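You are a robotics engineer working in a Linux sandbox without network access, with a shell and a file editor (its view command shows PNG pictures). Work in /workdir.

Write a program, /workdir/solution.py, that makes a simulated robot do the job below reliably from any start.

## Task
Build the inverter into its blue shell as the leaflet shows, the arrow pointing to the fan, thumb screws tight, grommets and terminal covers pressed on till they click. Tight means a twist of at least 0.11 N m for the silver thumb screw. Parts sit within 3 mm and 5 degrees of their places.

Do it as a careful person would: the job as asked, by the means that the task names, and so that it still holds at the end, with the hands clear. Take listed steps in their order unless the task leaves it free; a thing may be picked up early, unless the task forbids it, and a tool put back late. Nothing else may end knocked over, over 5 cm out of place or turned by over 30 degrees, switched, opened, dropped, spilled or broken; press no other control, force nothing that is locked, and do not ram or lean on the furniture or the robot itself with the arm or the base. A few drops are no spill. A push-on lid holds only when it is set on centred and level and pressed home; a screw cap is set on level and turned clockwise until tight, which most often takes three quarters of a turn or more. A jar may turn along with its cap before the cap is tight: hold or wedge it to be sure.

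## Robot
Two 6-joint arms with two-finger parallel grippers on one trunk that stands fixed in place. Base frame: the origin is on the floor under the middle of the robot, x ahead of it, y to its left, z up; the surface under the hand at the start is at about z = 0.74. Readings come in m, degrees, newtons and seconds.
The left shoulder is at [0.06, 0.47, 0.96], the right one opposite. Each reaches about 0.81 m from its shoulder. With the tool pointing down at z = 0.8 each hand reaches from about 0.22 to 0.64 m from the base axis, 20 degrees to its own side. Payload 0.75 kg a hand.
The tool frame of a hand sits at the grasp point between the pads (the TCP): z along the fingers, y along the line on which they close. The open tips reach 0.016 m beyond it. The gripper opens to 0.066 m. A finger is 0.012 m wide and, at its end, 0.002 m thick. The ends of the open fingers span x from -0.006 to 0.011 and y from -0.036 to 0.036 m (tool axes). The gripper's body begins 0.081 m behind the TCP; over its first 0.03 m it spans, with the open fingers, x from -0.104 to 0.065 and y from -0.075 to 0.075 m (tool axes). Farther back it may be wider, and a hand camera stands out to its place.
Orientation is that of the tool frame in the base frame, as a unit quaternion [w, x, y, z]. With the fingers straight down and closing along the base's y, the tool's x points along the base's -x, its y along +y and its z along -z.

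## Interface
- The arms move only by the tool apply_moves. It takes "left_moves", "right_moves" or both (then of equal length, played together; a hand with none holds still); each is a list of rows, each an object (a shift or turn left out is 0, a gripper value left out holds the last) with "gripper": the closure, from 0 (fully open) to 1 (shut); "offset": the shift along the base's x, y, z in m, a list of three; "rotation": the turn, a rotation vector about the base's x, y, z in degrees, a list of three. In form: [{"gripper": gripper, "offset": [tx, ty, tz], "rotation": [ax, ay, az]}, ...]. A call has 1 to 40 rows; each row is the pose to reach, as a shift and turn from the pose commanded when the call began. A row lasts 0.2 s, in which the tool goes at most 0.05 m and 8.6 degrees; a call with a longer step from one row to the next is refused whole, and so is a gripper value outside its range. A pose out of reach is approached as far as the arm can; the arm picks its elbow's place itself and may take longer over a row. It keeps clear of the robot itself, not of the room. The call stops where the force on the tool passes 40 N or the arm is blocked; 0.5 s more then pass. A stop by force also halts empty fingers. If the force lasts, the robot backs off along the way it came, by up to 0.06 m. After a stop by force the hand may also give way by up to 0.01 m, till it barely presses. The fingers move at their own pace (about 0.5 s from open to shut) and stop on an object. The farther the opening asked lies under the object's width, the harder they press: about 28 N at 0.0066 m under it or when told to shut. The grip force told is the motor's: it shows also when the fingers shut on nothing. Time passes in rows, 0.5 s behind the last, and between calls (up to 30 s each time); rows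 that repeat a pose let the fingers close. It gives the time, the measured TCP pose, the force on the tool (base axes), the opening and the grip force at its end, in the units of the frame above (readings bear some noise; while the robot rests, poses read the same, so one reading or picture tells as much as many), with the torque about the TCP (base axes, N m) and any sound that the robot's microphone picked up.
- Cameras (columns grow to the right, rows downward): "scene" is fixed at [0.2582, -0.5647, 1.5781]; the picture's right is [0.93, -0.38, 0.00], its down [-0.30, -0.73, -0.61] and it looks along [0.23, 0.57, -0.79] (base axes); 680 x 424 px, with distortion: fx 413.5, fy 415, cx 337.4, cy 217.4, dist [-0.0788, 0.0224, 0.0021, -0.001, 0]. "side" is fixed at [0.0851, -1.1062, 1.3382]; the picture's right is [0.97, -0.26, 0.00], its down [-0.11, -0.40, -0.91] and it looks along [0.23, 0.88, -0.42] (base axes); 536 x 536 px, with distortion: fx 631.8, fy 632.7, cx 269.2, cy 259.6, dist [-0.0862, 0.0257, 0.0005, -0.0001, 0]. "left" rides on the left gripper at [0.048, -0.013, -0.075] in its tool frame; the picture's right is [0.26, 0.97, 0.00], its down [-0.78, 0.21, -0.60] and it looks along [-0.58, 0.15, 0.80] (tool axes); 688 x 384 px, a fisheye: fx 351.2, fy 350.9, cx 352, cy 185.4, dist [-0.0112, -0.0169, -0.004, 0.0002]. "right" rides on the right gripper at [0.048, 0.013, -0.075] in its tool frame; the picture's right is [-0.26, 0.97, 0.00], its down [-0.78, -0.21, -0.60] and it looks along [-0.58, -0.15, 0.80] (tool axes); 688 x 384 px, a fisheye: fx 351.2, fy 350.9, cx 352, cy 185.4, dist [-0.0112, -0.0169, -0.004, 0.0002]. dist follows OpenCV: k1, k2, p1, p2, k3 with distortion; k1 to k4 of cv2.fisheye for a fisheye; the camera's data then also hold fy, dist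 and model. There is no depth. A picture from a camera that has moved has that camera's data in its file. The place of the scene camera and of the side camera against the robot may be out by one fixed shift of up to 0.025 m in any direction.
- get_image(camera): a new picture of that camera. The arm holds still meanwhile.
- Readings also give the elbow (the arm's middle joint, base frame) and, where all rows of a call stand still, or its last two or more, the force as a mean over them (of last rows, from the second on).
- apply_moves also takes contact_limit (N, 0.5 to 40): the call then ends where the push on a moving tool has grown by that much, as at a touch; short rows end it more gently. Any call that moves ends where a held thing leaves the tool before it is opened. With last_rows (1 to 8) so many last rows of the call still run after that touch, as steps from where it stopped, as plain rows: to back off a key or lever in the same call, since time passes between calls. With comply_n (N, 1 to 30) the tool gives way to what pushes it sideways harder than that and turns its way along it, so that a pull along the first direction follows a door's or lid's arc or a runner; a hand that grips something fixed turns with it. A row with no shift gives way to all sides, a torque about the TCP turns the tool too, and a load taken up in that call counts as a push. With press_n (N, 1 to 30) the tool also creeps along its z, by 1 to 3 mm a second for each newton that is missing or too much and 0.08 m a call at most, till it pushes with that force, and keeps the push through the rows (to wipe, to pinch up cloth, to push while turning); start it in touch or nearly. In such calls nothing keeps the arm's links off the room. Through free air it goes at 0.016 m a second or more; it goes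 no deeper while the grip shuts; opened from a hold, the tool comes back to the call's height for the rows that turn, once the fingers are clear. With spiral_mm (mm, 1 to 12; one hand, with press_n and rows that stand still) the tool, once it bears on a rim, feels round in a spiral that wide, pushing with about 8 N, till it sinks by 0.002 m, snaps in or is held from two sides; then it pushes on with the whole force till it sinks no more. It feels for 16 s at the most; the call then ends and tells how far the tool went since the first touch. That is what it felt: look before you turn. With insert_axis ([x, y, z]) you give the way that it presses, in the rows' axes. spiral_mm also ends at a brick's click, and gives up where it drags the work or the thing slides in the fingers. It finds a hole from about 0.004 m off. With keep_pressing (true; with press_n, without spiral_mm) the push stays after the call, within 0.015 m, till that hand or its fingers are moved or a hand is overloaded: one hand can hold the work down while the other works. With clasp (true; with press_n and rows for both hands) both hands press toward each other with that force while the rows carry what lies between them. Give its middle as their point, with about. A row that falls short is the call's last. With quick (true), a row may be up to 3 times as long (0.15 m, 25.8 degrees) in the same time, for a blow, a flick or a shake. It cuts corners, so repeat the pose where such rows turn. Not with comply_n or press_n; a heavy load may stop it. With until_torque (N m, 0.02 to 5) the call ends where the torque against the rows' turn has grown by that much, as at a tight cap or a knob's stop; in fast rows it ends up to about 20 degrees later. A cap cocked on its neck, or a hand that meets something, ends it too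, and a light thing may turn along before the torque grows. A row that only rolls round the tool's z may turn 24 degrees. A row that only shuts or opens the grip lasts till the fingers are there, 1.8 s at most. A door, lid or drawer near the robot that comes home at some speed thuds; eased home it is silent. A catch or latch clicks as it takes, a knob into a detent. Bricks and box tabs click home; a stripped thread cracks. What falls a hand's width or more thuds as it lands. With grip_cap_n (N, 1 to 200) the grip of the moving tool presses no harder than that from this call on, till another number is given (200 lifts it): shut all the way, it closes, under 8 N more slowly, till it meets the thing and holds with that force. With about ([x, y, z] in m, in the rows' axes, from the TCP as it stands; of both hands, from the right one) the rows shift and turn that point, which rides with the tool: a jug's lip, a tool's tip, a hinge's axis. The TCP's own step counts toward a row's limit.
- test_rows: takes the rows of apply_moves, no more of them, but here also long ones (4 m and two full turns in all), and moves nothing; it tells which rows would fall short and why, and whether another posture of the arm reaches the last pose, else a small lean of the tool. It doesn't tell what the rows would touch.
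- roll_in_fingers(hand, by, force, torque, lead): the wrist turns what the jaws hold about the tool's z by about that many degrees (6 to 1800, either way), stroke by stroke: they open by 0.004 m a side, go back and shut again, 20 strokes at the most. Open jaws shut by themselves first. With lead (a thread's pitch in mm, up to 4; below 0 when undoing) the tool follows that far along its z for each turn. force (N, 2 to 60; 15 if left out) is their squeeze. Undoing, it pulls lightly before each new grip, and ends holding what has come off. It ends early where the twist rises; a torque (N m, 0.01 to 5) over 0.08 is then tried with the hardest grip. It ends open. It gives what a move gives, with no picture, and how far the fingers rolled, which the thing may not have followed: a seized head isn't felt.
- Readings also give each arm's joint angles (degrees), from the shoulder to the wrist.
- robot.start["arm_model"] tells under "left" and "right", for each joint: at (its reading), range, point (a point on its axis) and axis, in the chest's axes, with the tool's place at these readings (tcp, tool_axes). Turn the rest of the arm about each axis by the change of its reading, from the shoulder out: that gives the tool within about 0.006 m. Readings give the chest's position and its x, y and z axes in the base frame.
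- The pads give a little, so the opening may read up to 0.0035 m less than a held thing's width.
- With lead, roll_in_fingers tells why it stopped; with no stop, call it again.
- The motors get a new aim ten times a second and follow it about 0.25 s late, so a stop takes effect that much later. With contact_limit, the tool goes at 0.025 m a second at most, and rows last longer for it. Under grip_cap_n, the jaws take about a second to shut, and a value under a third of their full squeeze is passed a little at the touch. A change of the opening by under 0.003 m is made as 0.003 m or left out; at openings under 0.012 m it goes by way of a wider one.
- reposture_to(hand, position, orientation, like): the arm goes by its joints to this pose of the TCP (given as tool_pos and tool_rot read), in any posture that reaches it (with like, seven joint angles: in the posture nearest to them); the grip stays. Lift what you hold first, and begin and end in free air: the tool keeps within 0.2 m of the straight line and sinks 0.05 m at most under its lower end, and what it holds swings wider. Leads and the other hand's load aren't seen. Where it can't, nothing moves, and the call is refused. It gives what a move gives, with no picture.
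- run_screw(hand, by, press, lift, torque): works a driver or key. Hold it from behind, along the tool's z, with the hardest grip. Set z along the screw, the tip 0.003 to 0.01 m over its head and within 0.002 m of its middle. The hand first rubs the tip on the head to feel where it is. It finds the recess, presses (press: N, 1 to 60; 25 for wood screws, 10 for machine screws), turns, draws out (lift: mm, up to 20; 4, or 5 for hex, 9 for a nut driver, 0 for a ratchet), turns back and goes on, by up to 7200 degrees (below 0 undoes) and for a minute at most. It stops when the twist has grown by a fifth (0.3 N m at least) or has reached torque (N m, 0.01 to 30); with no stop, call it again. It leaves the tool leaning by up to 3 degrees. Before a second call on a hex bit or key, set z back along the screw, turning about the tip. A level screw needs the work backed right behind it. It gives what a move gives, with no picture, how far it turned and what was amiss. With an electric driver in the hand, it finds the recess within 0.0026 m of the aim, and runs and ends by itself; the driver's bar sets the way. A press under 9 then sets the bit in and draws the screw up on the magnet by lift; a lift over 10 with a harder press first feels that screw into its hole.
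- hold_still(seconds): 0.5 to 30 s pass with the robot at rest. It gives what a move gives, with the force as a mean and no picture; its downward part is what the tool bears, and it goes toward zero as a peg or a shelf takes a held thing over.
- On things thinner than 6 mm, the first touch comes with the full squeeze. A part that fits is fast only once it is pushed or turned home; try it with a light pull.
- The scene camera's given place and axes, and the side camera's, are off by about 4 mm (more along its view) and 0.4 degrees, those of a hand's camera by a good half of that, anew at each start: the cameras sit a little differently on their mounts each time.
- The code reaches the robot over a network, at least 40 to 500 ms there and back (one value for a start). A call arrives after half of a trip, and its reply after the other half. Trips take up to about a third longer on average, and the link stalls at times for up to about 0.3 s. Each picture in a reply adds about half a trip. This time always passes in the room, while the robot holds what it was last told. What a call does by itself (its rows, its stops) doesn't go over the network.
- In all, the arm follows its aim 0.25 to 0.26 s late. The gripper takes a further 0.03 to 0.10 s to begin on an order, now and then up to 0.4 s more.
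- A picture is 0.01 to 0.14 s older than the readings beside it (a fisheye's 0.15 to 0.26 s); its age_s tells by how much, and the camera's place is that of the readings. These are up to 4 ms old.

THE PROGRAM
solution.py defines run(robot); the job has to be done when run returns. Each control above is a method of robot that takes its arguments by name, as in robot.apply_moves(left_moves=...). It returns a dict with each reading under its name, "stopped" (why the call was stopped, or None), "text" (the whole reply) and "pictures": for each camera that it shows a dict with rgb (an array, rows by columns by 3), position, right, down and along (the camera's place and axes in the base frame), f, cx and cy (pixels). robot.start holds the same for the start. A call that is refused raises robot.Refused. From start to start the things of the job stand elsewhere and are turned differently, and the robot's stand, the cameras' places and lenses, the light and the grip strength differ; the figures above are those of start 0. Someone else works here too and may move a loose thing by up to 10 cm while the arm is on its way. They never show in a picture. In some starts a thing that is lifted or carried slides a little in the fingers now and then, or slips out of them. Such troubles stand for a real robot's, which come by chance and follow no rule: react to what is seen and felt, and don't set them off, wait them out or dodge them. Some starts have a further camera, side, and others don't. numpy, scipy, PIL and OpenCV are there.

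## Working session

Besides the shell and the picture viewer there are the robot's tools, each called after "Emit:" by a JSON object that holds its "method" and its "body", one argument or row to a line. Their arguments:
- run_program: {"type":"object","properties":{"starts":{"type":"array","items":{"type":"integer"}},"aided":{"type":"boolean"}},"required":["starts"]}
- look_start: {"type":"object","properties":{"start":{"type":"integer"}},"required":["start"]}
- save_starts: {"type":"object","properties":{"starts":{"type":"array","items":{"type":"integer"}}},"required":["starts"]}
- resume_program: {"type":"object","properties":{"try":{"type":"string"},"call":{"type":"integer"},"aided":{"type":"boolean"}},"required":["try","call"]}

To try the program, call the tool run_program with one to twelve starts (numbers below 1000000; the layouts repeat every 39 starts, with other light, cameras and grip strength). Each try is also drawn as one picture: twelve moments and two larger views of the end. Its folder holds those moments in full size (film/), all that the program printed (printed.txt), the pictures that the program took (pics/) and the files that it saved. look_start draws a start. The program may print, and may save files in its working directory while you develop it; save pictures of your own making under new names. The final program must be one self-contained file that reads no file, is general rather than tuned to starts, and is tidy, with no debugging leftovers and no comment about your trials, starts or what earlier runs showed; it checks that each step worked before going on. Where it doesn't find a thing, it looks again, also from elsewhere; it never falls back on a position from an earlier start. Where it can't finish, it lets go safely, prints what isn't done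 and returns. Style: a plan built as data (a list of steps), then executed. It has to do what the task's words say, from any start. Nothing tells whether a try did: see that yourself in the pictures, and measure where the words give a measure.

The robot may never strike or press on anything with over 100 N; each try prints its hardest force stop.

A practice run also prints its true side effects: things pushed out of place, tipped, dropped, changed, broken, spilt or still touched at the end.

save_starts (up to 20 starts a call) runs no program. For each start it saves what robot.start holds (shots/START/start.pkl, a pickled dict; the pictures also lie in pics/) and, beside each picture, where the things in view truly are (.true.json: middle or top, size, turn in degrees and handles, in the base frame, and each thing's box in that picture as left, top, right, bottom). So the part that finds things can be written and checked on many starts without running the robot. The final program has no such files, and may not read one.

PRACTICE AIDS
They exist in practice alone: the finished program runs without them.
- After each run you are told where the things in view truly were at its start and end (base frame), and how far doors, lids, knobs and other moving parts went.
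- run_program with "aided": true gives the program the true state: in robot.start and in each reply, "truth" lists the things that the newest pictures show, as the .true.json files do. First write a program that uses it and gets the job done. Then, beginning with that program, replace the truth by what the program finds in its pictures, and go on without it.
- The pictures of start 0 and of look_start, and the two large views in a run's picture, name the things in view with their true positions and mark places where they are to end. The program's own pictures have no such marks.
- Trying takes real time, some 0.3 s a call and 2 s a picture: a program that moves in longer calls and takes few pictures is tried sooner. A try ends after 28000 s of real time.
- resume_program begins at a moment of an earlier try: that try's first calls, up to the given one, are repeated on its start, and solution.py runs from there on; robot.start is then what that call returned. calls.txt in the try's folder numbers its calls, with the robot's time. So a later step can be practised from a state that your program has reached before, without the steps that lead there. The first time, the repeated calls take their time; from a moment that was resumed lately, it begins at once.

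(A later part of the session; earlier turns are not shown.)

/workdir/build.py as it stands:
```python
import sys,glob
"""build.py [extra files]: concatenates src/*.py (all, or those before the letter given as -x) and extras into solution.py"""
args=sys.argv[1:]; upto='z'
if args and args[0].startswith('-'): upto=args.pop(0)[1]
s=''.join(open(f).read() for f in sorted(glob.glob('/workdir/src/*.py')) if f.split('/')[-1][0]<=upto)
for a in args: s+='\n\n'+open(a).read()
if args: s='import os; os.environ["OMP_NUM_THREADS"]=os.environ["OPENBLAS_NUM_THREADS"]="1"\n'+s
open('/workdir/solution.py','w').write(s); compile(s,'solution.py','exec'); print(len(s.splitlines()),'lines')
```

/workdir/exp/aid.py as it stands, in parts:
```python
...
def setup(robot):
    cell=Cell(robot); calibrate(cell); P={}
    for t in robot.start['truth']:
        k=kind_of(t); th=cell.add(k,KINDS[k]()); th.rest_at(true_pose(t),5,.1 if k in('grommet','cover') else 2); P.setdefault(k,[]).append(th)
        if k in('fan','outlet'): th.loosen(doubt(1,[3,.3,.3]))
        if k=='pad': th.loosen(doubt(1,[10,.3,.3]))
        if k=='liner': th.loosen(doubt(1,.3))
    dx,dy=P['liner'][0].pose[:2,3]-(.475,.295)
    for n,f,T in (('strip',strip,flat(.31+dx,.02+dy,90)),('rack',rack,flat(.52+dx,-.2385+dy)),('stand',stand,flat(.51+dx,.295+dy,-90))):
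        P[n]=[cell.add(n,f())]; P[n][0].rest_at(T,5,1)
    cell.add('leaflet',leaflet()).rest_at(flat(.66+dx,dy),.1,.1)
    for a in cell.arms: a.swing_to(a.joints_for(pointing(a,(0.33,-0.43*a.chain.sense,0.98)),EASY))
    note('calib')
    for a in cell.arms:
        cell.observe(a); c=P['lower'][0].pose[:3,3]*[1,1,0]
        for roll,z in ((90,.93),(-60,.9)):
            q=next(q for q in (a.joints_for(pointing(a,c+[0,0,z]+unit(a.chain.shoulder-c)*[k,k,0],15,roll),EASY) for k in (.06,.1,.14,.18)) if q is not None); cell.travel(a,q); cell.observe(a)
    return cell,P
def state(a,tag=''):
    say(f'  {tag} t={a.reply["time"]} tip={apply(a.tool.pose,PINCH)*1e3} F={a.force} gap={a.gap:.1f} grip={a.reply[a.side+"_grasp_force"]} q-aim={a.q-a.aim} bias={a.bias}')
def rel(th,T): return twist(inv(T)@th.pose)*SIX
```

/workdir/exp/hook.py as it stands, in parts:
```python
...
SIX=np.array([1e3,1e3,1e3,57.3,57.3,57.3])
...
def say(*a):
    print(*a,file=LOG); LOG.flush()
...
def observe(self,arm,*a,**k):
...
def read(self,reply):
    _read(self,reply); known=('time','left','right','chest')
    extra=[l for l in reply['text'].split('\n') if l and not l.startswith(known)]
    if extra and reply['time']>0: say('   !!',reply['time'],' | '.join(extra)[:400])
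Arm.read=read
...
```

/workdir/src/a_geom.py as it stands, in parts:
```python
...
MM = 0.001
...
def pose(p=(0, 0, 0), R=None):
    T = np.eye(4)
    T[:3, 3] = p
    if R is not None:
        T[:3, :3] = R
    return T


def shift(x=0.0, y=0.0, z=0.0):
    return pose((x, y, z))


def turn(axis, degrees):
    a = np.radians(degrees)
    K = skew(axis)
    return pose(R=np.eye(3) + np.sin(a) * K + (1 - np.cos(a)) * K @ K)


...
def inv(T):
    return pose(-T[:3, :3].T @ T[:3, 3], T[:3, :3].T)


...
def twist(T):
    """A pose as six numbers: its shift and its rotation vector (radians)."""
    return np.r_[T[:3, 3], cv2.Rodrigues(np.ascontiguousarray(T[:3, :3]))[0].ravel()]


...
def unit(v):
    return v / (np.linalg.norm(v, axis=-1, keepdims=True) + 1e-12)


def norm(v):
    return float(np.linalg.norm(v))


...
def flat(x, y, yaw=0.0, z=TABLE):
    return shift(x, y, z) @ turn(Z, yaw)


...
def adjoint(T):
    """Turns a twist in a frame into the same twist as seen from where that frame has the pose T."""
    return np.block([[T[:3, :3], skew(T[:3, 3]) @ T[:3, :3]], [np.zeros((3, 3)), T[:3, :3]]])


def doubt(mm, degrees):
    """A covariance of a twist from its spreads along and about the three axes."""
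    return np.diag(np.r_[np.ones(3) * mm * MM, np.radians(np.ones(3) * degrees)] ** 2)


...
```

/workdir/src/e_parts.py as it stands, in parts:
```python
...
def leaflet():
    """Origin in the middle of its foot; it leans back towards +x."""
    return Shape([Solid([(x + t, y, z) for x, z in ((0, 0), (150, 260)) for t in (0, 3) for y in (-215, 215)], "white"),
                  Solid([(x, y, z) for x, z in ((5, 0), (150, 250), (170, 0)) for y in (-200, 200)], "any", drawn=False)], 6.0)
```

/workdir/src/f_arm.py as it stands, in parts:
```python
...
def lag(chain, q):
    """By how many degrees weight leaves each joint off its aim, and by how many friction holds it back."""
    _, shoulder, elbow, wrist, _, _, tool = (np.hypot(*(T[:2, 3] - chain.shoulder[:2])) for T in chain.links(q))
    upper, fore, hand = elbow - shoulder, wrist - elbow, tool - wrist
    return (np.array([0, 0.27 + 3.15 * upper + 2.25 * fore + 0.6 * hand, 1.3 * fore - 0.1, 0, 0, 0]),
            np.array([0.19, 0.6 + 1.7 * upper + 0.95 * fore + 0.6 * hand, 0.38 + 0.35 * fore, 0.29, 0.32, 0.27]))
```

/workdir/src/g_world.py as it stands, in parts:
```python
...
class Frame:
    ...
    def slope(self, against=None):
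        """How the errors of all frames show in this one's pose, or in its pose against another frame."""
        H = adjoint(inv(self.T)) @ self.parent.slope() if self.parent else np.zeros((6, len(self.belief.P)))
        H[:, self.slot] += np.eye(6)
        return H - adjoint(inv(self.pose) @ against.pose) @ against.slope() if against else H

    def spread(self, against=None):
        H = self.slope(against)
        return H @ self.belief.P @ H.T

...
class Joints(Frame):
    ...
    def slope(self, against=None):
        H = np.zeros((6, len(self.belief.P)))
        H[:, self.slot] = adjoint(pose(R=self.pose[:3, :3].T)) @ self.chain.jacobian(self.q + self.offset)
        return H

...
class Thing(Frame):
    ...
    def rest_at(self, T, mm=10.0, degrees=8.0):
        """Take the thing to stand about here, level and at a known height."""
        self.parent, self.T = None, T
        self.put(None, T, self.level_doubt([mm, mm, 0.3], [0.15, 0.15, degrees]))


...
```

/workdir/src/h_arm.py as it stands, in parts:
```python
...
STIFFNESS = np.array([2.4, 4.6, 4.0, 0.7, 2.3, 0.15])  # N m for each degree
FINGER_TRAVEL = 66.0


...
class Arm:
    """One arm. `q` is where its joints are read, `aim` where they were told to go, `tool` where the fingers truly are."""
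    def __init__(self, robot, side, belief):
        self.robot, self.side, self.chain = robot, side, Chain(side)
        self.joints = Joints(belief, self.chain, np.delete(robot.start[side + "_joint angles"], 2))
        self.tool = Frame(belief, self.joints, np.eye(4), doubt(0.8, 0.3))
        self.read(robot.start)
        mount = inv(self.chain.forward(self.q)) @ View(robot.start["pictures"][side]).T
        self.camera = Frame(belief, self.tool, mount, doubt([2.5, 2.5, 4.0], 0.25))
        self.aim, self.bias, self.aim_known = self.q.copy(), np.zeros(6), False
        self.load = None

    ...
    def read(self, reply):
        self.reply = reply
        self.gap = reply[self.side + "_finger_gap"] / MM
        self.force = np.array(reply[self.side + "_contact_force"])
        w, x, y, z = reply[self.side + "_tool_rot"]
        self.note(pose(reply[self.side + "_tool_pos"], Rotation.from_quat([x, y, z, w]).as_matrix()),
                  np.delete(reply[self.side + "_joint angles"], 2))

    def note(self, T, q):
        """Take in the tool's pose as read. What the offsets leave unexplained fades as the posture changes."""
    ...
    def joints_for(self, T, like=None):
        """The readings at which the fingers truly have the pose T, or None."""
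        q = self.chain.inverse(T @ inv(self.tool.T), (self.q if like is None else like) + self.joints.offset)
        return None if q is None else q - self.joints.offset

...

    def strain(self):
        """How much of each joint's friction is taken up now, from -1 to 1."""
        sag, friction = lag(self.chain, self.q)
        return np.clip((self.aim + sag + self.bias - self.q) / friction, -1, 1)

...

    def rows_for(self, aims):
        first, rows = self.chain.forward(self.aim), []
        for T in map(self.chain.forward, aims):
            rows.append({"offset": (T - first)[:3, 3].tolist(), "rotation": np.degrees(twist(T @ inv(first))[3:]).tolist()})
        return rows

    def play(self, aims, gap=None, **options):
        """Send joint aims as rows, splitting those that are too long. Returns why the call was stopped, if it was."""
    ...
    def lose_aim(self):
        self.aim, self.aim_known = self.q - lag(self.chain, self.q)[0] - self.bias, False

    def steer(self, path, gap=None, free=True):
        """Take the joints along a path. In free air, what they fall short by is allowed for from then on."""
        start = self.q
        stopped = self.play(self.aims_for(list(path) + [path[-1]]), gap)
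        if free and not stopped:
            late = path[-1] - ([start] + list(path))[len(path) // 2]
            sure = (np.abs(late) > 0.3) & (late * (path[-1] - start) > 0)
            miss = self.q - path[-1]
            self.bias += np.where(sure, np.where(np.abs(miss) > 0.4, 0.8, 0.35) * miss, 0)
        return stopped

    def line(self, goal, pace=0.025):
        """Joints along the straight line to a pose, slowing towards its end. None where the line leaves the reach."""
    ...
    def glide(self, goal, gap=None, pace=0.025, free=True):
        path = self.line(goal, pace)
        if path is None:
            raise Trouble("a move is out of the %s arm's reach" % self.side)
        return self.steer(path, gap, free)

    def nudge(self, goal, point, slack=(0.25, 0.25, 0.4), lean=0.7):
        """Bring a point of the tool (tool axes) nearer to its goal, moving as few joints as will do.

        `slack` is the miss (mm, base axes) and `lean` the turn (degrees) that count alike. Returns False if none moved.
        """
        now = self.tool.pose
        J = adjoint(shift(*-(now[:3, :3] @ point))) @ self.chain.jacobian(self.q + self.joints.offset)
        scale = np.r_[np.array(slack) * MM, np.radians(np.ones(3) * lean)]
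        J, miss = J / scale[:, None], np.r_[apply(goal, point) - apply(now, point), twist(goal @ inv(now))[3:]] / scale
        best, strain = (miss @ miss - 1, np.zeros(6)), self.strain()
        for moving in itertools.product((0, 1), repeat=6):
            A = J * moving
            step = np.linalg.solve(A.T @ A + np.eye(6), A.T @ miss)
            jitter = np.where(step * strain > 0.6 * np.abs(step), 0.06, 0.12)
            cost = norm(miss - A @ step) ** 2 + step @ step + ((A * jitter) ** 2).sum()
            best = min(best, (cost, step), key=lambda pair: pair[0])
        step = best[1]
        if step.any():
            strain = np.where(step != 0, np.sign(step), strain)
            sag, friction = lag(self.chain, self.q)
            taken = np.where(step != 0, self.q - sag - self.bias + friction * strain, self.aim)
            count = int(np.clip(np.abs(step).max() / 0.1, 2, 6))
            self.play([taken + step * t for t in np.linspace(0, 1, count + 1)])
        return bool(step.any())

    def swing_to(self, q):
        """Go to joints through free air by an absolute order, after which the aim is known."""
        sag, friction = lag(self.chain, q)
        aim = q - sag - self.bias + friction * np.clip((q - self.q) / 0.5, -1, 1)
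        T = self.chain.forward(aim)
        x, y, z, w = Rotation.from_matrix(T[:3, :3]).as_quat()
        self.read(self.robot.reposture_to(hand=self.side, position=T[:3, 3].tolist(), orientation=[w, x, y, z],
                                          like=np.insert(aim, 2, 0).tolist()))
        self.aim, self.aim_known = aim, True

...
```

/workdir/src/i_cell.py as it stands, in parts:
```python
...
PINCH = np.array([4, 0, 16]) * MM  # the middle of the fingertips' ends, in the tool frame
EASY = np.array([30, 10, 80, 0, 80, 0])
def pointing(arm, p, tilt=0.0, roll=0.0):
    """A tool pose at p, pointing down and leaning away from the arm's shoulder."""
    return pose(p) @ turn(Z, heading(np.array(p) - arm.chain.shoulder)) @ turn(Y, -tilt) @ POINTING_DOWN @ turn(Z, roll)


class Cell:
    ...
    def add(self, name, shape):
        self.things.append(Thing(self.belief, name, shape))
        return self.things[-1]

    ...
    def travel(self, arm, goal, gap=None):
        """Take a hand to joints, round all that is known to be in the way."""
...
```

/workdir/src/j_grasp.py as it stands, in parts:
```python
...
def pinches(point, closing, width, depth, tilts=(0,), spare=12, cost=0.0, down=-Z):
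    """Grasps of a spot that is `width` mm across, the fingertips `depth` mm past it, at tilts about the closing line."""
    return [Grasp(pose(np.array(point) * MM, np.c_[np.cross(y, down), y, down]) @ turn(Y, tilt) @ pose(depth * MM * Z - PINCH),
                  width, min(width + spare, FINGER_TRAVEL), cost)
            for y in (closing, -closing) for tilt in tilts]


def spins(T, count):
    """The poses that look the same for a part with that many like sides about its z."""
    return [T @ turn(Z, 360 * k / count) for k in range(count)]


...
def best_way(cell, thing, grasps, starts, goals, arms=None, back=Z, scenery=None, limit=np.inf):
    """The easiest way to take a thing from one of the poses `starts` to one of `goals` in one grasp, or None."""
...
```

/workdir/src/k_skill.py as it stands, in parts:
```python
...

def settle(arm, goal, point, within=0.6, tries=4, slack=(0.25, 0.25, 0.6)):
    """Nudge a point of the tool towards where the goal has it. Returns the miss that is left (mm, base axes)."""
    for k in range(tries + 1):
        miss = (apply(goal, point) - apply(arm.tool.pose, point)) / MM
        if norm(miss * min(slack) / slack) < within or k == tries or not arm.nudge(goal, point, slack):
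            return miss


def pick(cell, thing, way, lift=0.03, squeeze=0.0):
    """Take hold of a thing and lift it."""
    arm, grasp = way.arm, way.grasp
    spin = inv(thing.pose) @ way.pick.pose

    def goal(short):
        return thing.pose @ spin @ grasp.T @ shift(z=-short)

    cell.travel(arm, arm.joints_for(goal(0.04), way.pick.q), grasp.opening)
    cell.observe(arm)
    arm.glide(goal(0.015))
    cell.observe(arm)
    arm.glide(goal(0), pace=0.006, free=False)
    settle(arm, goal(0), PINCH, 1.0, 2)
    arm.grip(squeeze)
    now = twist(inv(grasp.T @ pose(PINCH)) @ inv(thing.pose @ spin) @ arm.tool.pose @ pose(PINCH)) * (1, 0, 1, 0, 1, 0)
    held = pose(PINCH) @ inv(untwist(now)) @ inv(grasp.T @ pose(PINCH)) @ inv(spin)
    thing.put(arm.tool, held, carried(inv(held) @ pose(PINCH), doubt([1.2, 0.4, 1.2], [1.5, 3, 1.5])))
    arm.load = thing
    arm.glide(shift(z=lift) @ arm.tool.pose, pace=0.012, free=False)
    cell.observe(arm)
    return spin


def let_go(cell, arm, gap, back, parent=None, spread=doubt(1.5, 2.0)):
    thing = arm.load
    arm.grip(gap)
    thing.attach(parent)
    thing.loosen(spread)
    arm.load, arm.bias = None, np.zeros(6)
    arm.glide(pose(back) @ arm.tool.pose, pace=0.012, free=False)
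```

```bash
cd /workdir; python - <<'E'
import re
s=open('src/h_arm.py').read()
a=s.index("    def strain(self):"); b=s.index("    def rows_for")
s=s[:a]+'''    def lead(self, q, strain):
        """The aim that holds joints at q against weight, with a share of each one's friction (-1 to 1) taken up."""
        sag, friction = lag(self.chain, q)
        return q - sag - self.bias + (friction + self.drag) * strain

    def aims_for(self, path):
        """The aims that take the joints along a path, and leave them at its end with no strain."""
        aims, q, strain = [], self.q, np.zeros(6)
        for goal in path:
            strain, q = np.clip(strain + (goal - q) / 0.1, -1, 1), goal
            aims.append(self.lead(goal, strain))
        return aims + [aims[-1], self.lead(q, 0)]

'''+s[b:]
s=s.replace("self.aim, self.bias, self.aim_known = self.q.copy(), np.zeros(6), False","self.aim, self.aim_known = self.q.copy(), False\n        self.bias, self.drag = np.zeros(6), np.zeros(6)")
s=s.replace("self.aim, self.aim_known = self.q - lag(self.chain, self.q)[0] - self.bias, False","self.aim, self.aim_known = self.lead(self.q, 0), False")
s=s.replace("self.aims_for(list(path) + [path[-1]])","self.aims_for(path)")
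a=s.index("    def nudge("); b=s.index("    def swing_to")
s=s[:a]+'''    def leverage(self, spot):
        """The twist of a frame on the tool for each degree of each joint, and the joint that best moves it along its z."""
        J = adjoint(inv(self.tool.T @ spot)) @ self.joints.slope()[:, self.joints.slot]
        return J, max((0, 1, 2, 4), key=lambda j: abs(unit(J[:3, j])[2]))

    def nudge(self, step):
        """Move joints by a little, and learn from how far they got."""
        goal, way = self.q + step, np.sign(step)
        count = int(np.clip(np.abs(step).max() / 0.25, 1, 5))
        self.play([self.lead(q, way) for q in np.linspace(self.q, goal, count + 1)[1:]] + [self.lead(goal, way), self.lead(goal, 0)])
        miss = np.clip(self.q - goal, -1, 1) * np.abs(way)
        self.bias += 0.35 * miss
        self.drag = np.clip(self.drag - 0.25 * miss * way, -0.15, 0.8)

    def settle(self, goal, spot, slack, short=0.0, tries=10):
        """Bring a frame on the tool to `short` above its goal, on the arc by which `advance` goes there.

        `slack` is the miss that will do, in mm and degrees. Joints slip by jumps, so this takes some tries.
        Returns the miss that is left, in units of the slack.
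        """
        scale = np.r_[np.array(slack[:3]) * MM, np.radians(slack[3:])]
        for k in range(tries + 1):
            J, joint = self.leverage(spot)
            slide = np.eye(6) - np.outer(J[:, joint] / J[2, joint] * (1, 1, 0, 1, 1, 1), np.eye(6)[2]) * (short > 0)
            miss = (slide @ twist(inv(self.tool.pose @ spot) @ goal) + (0, 0, short, 0, 0, 0)) / scale
            if np.abs(miss).max() < 1 + 0.1 * k or k == tries:
                return np.abs(miss).max()
            J = slide @ J / scale[:, None]
            moving = CHANCE.random((3000, 6)) < 0.5
            A = J * moving[:, None]
            steps = np.linalg.solve(A.transpose(0, 2, 1) @ A + 0.3 * np.eye(6), (miss @ A)[..., None])[..., 0]
            steps += moving * CHANCE.normal(size=steps.shape) * JUMP * CHANCE.random((len(steps), 1))
            steps[np.abs(steps) < 0.7 * JUMP] = 0
            cost = ((miss - steps @ J.T) ** 2).sum(axis=1) + (steps != 0) @ (0.2 * JUMP * np.linalg.norm(J, axis=0)) ** 2
            self.nudge(steps[np.argmin(cost + 0.3 * (steps ** 2).sum(axis=1) + 1e3 * ~steps.any(axis=1))])

    def advance(self, spot, distance):
        """Move a frame on the tool down its z by one joint alone, which keeps it truest."""
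        J, joint = self.leverage(spot)
        self.play(self.aims_for(np.linspace(self.q, self.q - np.eye(6)[joint] * distance / J[2, joint], 4)[1:]))

'''+s[b:]
s=s.replace('''        sag, friction = lag(self.chain, q)
        aim = q - sag - self.bias + friction * np.clip((q - self.q) / 0.5, -1, 1)
''','''        aim = self.lead(q, np.clip((q - self.q) / 0.5, -1, 1))
''')
s=s.replace("FINGER_TRAVEL = 66.0\n","JUMP = np.array([0.18, 0.2, 0.3, 0.25, 0.45, 0.35])  # degrees by which each joint slips as it breaks free\nFINGER_TRAVEL = 66.0\nCHANCE = np.random.default_rng(0)\n")
open('src/h_arm.py','w').write(s)
s=open('src/k_skill.py').read()
a=s.index("def settle("); b=s.index("def pick(")
s=s[:a]+s[b:]
s=s.replace('''    arm.glide(goal(0), pace=0.006, free=False)
    settle(arm, goal(0), PINCH, 1.0, 2)
''','''    tips = pose(PINCH) @ turn(X, 180)
    arm.glide(goal(0), pace=0.006, free=False)
    arm.settle(goal(0) @ tips, tips, (1.0, 1.0, 0.7, 1.5, 1.5, 1.5), tries=4)
''').replace("arm.load, arm.bias = None, np.zeros(6)","arm.load, arm.bias, arm.drag = None, np.zeros(6), np.zeros(6)")
open('src/k_skill.py','w').write(s)
s=open('exp/aid.py').read()
s=s.replace("cell.add('leaflet',leaflet()).rest_at(flat(.66+dx,dy),.1,.1)","")
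s=s.replace("bias={a.bias}","bias={a.bias} drag={a.drag}").replace(" q-aim={a.q-a.aim}","")
open('exp/aid.py','w').write(s)
s=open('exp/hook.py').read()
s+='''
_settle=Arm.settle
def settle(self,goal,spot,slack,short=0.0,**k):
    t0=self.reply['time']; N[0]=0; r=_settle(self,goal,spot,slack,short,**k); say(f'  settle n={N[0]} left={r:.2f}',-twist(inv(self.tool.pose@spot)@goal)*SIX); return r
Arm.settle=settle; N=[0]; _nudge=Arm.nudge
def nudge(self,step):
    q=self.q; _nudge(self,step); N[0]+=1; NUD.write(' '.join(f'{x:.3f}' for x in np.r_[N[0],step,self.q-q,self.bias,self.drag])+'\\n'); NUD.flush()
Arm.nudge=nudge; NUD=open('nudges.txt','w')
'''
s=s.replace("""if extra and reply['time']>0""","""extra=[l for l in extra if not l.startswith('stops so far')]
    if extra and reply['time']>0""")
open('exp/hook.py','w').write(s)
E
cat > exp/common.py <<'E'
def bring(cell,th,way,spin,seat,host,spot,hover,entry,slack,lean=np.eye(4),short=.0025):
    """spot: frame in the part; entry: height of first contact above the seat"""
    a=way.arm
    def goal(h,l=lean): return host.pose@seat@shift(z=h)@l@inv(th.T@spin)
    def where(): return twist(inv(host.pose@seat@spot)@th.pose@spin@spot)*SIX
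    S=lambda: th.T@spin@spot
    cell.travel(a,a.joints_for(goal(entry+hover),way.place.q)); cell.observe(a); say('  hover',where())
    a.glide(goal(entry+.006)); say('  glided',where()); cell.observe(a); say('  seen',where())
    for k in range(2):
        a.settle(goal(entry)@S(),S(),slack,short); 
        if k==0: cell.observe(a); say('  seen',where(),'sd',np.sqrt(np.diag(th.spread(host)))*SIX)
    return goal,where,S
def take_for(cell,th,G,starts,seats,host,lift=.03,**k):
    way=best_way(cell,th,G,starts,[host.pose@s for s in seats],**k)
    if not way: say('NO WAY',th.name); return None,None,None
    seat=inv(host.pose)@way.place.pose
    note(th.name,way.arm.side,round(way.cost,2),way.pick.q.round(),way.place.q.round())
    spin=pick(cell,th,way,lift); state(way.arm,'picked'); say('  inhand',twist(way.grasp.T@th.T@spin)*SIX)
    return way,spin,seat
def weigh(a):
    F=[]; T=a.tool.pose
    for z in (.02,0):
        a.play(a.aims_for(a.line(shift(z=z)@T))[:-1]); F.append(a.force[2])
    say('  weigh',F,np.mean(F))
E
cat > exp/e4.py <<'E'
def run(robot):
    cell,P=setup(robot); shell=P['lower'][0]; L,R=cell.arms
    weigh(R)
    for kind,seat,G in (('fan',shift(-.113,0,.003)@turn(Z,-90),pinches((0,6.1,30),Y,16.6,0,(0,15,-15,30,-30,45,-45),spare=14)),
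                        ('outlet',shift(.113,0,.003)@turn(Z,90),pinches((0,6.55,32),Y,24.1,0,(0,15,-15,30,-30,45,-45),spare=14))):
        th=P[kind][0]
        way,spin,seat=take_for(cell,th,G,[th.pose],[seat],shell,.035)
        if not way: continue
        a=way.arm
        goal,where,S=bring(cell,th,way,spin,seat,shell,np.eye(4),.04,.0266,(.35,.7,1.2,1.5,.6,.8))
        a.advance(S(),.0025+.004); state(a,f'advanced {where()}'); cell.observe(a); say('  seen',where())
        for h in (.015,.006,-.001):
            a.glide(goal(h),pace=.003,free=False); state(a,f'h={h} {where()}'); cell.observe(a); say('  seen',where())
            if where()[2]>h*1e3+6: break
        let_go(cell,a,way.grasp.opening,.05*Z,shell,doubt(1,2)); cell.observe(a); say('  result',twist(inv(seat)@th.T@spin)*SIX)
    th=P['upper'][0]
    G=pinches((0,0,42),Y,41.6,8,(0,15,-15,30,-30),spare=14)
    way,spin,seat=take_for(cell,th,G,spins(th.pose,2),spins(shift(z=.0296),2),shell,.03); a=way.arm; weigh(a)
    goal,where,S=bring(cell,th,way,spin,seat,shell,np.eye(4),.03,.0294,(.6,.35,1.2,1,.5,.25))
    a.advance(S(),.0025+.004); state(a,f'advanced {where()}'); cell.observe(a); say('  seen',where())
    for h in (.015,.006,-.001):
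        a.glide(goal(h),pace=.003,free=False); state(a,f'h={h} {where()}'); cell.observe(a); say('  seen',where())
        if where()[2]>h*1e3+6: break
    let_go(cell,a,way.grasp.opening,.05*Z,shell,doubt(1,1)); cell.observe(a); say('  result',twist(inv(seat)@th.T@spin)*SIX)
    for roll in (0,90):
        cell.travel(a,a.joints_for(pointing(a,shell.pose[:3,3]+[-.05,-.05,.13],20,roll),EASY)); cell.observe(a); say('  result',twist(inv(seat)@th.T@spin)*SIX)
E
python build.py exp/hook.py exp/aid.py exp/common.py exp/e4.py
```

```text
1323 lines
```

Emit:
{"method": "run_program", "body": {
  "starts": [27,9,30,12],
  "aided": true
}}

```text
start 27: the program ran to its end; ended at 231 s after 123 calls; force stops 0; side effects: none; picture: runs/014_start27/film.png
truly, at the start (base frame, m): blue lower shell middle [0.388, -0.063, 0.769], turned 91.0 degrees; pale green insulating liner middle [0.425, 0.245, 0.758], turned -90.0 degrees; tested circuit board middle [0.298, 0.236, 0.764], turned -19.0 degrees; pink thermal pad middle [0.49, 0.241, 0.745], turned -88.0 degrees; blue finned upper shell middle [0.343, -0.472, 0.761], turned 93.0 degrees; black fan end middle [0.47, -0.249, 0.771], turned 180.0 degrees; black outlet end middle [0.47, -0.32, 0.77], turned 0.0 degrees; black rubber grommet middle [0.54, -0.044, 0.749], turned 99.0 degrees; silver thumb screw middle [0.323, 0.105, 0.747], turned 103.0 degrees; black rubber grommet middle [0.537, 0.005, 0.749], turned -156.0 degrees; silver thumb screw middle [0.258, -0.213, 0.747], turned -85.0 degrees; black rubber grommet middle [0.218, 0.037, 0.749], turned 100.0 degrees; silver thumb screw middle [0.402, 0.094, 0.747], turned -140.0 degrees; black rubber grommet middle [0.21, -0.059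, 0.749], turned -29.0 degrees; silver thumb screw middle [0.354, -0.299, 0.747], turned -62.0 degrees; black terminal cover middle [0.659, -0.304, 0.749], turned 76.0 degrees
truly, at the end (base frame, m): blue lower shell middle [0.389, -0.062, 0.769], turned 91.0 degrees; pale green insulating liner middle [0.425, 0.245, 0.758], turned -90.0 degrees; tested circuit board middle [0.298, 0.236, 0.764], turned -19.0 degrees; pink thermal pad middle [0.49, 0.241, 0.745], turned -88.0 degrees; blue finned upper shell middle [0.39, -0.063, 0.791], turned -89.0 degrees; black fan end middle [0.39, -0.179, 0.771], turned 1.0 degrees; black outlet end middle [0.388, 0.043, 0.77], turned -179.0 degrees; black rubber grommet middle [0.54, -0.044, 0.749], turned 99.0 degrees; silver thumb screw middle [0.323, 0.105, 0.747], turned 103.0 degrees; black rubber grommet middle [0.537, 0.005, 0.749], turned -156.0 degrees; silver thumb screw middle [0.258, -0.213, 0.747], turned -85.0 degrees; black rubber grommet middle [0.218, 0.037, 0.749], turned 100.0 degrees; silver thumb screw middle [0.402, 0.094, 0.747], turned -140.0 degrees; black rubber grommet middle [0.21, -0.059, 0.749], turned -29.0 degrees; silver thumb screw middle [0.354, -0.299, 0.747], turned -62.0 degrees; black terminal cover middle [0.659, -0.304, 0.749], turned 76.0 degrees

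start 9: the program ran to its end; ended at 157 s after 81 calls; force stops 0; side effects: none; picture: runs/014_start9/film.png
truly, at the start (base frame, m): blue lower shell middle [0.41, -0.03, 0.769], turned -90.0 degrees; pale green insulating liner middle [0.425, 0.245, 0.758], turned -90.0 degrees; tested circuit board middle [0.295, 0.281, 0.764], turned 3.0 degrees; pink thermal pad middle [0.51, 0.245, 0.758], turned -90.0 degrees; blue finned upper shell middle [0.302, -0.332, 0.761], turned -84.0 degrees; black fan end middle [0.47, -0.248, 0.771], turned -180.0 degrees; black outlet end middle [0.47, -0.32, 0.77], turned 0.0 degrees; black rubber grommet middle [0.535, -0.065, 0.749], turned 121.0 degrees; silver thumb screw middle [0.367, -0.18, 0.747], turned 47.0 degrees; black rubber grommet middle [0.311, 0.13, 0.749], turned 40.0 degrees; silver thumb screw middle [0.23, -0.097, 0.747], turned 158.0 degrees; black rubber grommet middle [0.21, 0.047, 0.749], turned 29.0 degrees; silver thumb screw middle [0.386, -0.227, 0.747], turned -3.0 degrees; black rubber grommet middle [0.305, -0.095, 0.749], turned 112.0 degrees; silver thumb screw middle [0.448, -0.4, 0.747], turned -94.0 degrees; black terminal cover middle [0.665, -0.213, 0.749], turned -140.0 degrees
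truly, at the end (base frame, m): blue lower shell middle [0.41, -0.03, 0.769], turned -90.0 degrees; pale green insulating liner middle [0.425, 0.245, 0.758], turned -90.0 degrees; tested circuit board middle [0.295, 0.281, 0.764], turned 3.0 degrees; pink thermal pad middle [0.51, 0.245, 0.758], turned -90.0 degrees; blue finned upper shell middle [0.411, -0.03, 0.791], turned -90.0 degrees; black fan end middle [0.47, -0.248, 0.771], turned -180.0 degrees; black outlet end middle [0.41, -0.136, 0.77], turned 0.0 degrees; black rubber grommet middle [0.535, -0.065, 0.749], turned 121.0 degrees; silver thumb screw middle [0.367, -0.18, 0.747], turned 47.0 degrees; black rubber grommet middle [0.311, 0.13, 0.749], turned 40.0 degrees; silver thumb screw middle [0.23, -0.097, 0.747], turned 158.0 degrees; black rubber grommet middle [0.21, 0.047, 0.749], turned 29.0 degrees; silver thumb screw middle [0.386, -0.227, 0.747], turned -3.0 degrees; black rubber grommet middle [0.305, -0.095, 0.749], turned 112.0 degrees; silver thumb screw middle [0.448, -0.4, 0.747], turned -94.0 degrees; black terminal cover middle [0.665, -0.213, 0.749], turned -140.0 degrees

start 30: the program ran to its end; ended at 199 s after 115 calls; force stops 0; side effects: none; picture: runs/014_start30/film.png
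truly, at the start (base frame, m): blue lower shell middle [0.452, -0.087, 0.769], turned 91.0 degrees; pale green insulating liner middle [0.475, 0.195, 0.758], turned -90.0 degrees; tested circuit board middle [0.331, 0.156, 0.764], turned 66.0 degrees; pink thermal pad middle [0.56, 0.195, 0.758], turned -90.0 degrees; blue finned upper shell middle [0.341, -0.415, 0.761], turned -74.0 degrees; black fan end middle [0.52, -0.298, 0.771], turned -180.0 degrees; black outlet end middle [0.52, -0.37, 0.77], turned 0.0 degrees; black rubber grommet middle [0.675, 0.091, 0.749], turned 155.0 degrees; silver thumb screw middle [0.563, 0.041, 0.747], turned 147.0 degrees; black rubber grommet middle [0.627, -0.097, 0.749], turned 101.0 degrees; silver thumb screw middle [0.278, -0.034, 0.747], turned 120.0 degrees; black rubber grommet middle [0.376, -0.256, 0.749], turned 21.0 degrees; silver thumb screw middle [0.46, 0.079, 0.747], turned 65.0 degrees; black rubber grommet middle [0.277, -0.24, 0.749], turned -5.0 degrees; silver thumb screw middle [0.558, -0.449, 0.747], turned -99.0 degrees; black terminal cover middle [0.263, -0.165, 0.749], turned -128.0 degrees
truly, at the end (base frame, m): blue lower shell middle [0.453, -0.086, 0.769], turned 91.0 degrees; pale green insulating liner middle [0.475, 0.195, 0.758], turned -90.0 degrees; tested circuit board middle [0.331, 0.156, 0.764], turned 66.0 degrees; pink thermal pad middle [0.56, 0.195, 0.758], turned -90.0 degrees; blue finned upper shell middle [0.454, -0.085, 0.791], turned -89.0 degrees; black fan end middle [0.456, -0.203, 0.771], turned 1.0 degrees; black outlet end middle [0.451, 0.019, 0.77], turned -179.0 degrees; black rubber grommet middle [0.675, 0.091, 0.749], turned 155.0 degrees; silver thumb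 screw middle [0.563, 0.041, 0.747], turned 147.0 degrees; black rubber grommet middle [0.627, -0.097, 0.749], turned 101.0 degrees; silver thumb screw middle [0.278, -0.034, 0.747], turned 120.0 degrees; black rubber grommet middle [0.376, -0.256, 0.749], turned 21.0 degrees; silver thumb screw middle [0.46, 0.079, 0.747], turned 65.0 degrees; black rubber grommet middle [0.277, -0.24, 0.749], turned -5.0 degrees; silver thumb screw middle [0.558, -0.449, 0.747], turned -99.0 degrees; black terminal cover middle [0.263, -0.165, 0.749], turned -128.0 degrees

start 12: the program ran to its end; ended at 140 s after 76 calls; force stops 0; side effects: none; picture: runs/014_start12/film.png
truly, at the start (base frame, m): blue lower shell middle [0.41, -0.03, 0.769], turned -90.0 degrees; pale green insulating liner middle [0.425, 0.245, 0.758], turned -90.0 degrees; tested circuit board middle [0.27, 0.278, 0.764], turned 16.0 degrees; pink thermal pad middle [0.496, 0.244, 0.752], turned -94.0 degrees; blue finned upper shell middle [0.28, -0.358, 0.761], turned 101.0 degrees; black fan end middle [0.47, -0.249, 0.771], turned 180.0 degrees; black outlet end middle [0.47, -0.32, 0.77], turned 0.0 degrees; black rubber grommet middle [0.577, -0.033, 0.749], turned 151.0 degrees; silver thumb screw middle [0.484, 0.118, 0.747], turned -162.0 degrees; black rubber grommet middle [0.389, -0.237, 0.749], turned -135.0 degrees; silver thumb screw middle [0.281, 0.123, 0.747], turned -76.0 degrees; black rubber grommet middle [0.521, 0.015, 0.749], turned 97.0 degrees; silver thumb screw middle [0.364, -0.186, 0.747], turned 161.0 degrees; black rubber grommet middle [0.29, -0.044, 0.749], turned 158.0 degrees; silver thumb screw middle [0.521, 0.077, 0.747], turned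 161.0 degrees; black terminal cover middle [0.654, -0.255, 0.749], turned -30.0 degrees
truly, at the end (base frame, m): blue lower shell middle [0.41, -0.03, 0.769], turned -90.0 degrees; pale green insulating liner middle [0.425, 0.245, 0.758], turned -90.0 degrees; tested circuit board middle [0.27, 0.278, 0.764], turned 16.0 degrees; pink thermal pad middle [0.496, 0.244, 0.752], turned -94.0 degrees; blue finned upper shell middle [0.41, -0.03, 0.791], turned 90.0 degrees; black fan end middle [0.47, -0.249, 0.771], turned 180.0 degrees; black outlet end middle [0.41, -0.136, 0.77], turned 0.0 degrees; black rubber grommet middle [0.577, -0.033, 0.749], turned 151.0 degrees; silver thumb screw middle [0.484, 0.118, 0.747], turned -162.0 degrees; black rubber grommet middle [0.389, -0.237, 0.749], turned -135.0 degrees; silver thumb screw middle [0.281, 0.123, 0.747], turned -76.0 degrees; black rubber grommet middle [0.521, 0.015, 0.749], turned 97.0 degrees; silver thumb screw middle [0.364, -0.186, 0.747], turned 161.0 degrees; black rubber grommet middle [0.29, -0.044, 0.749], turned 158.0 degrees; silver thumb screw middle [0.521, 0.077, 0.747], turned 161.0 degrees; black terminal cover middle [0.654, -0.255, 0.749], turned -30.0 degrees
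```

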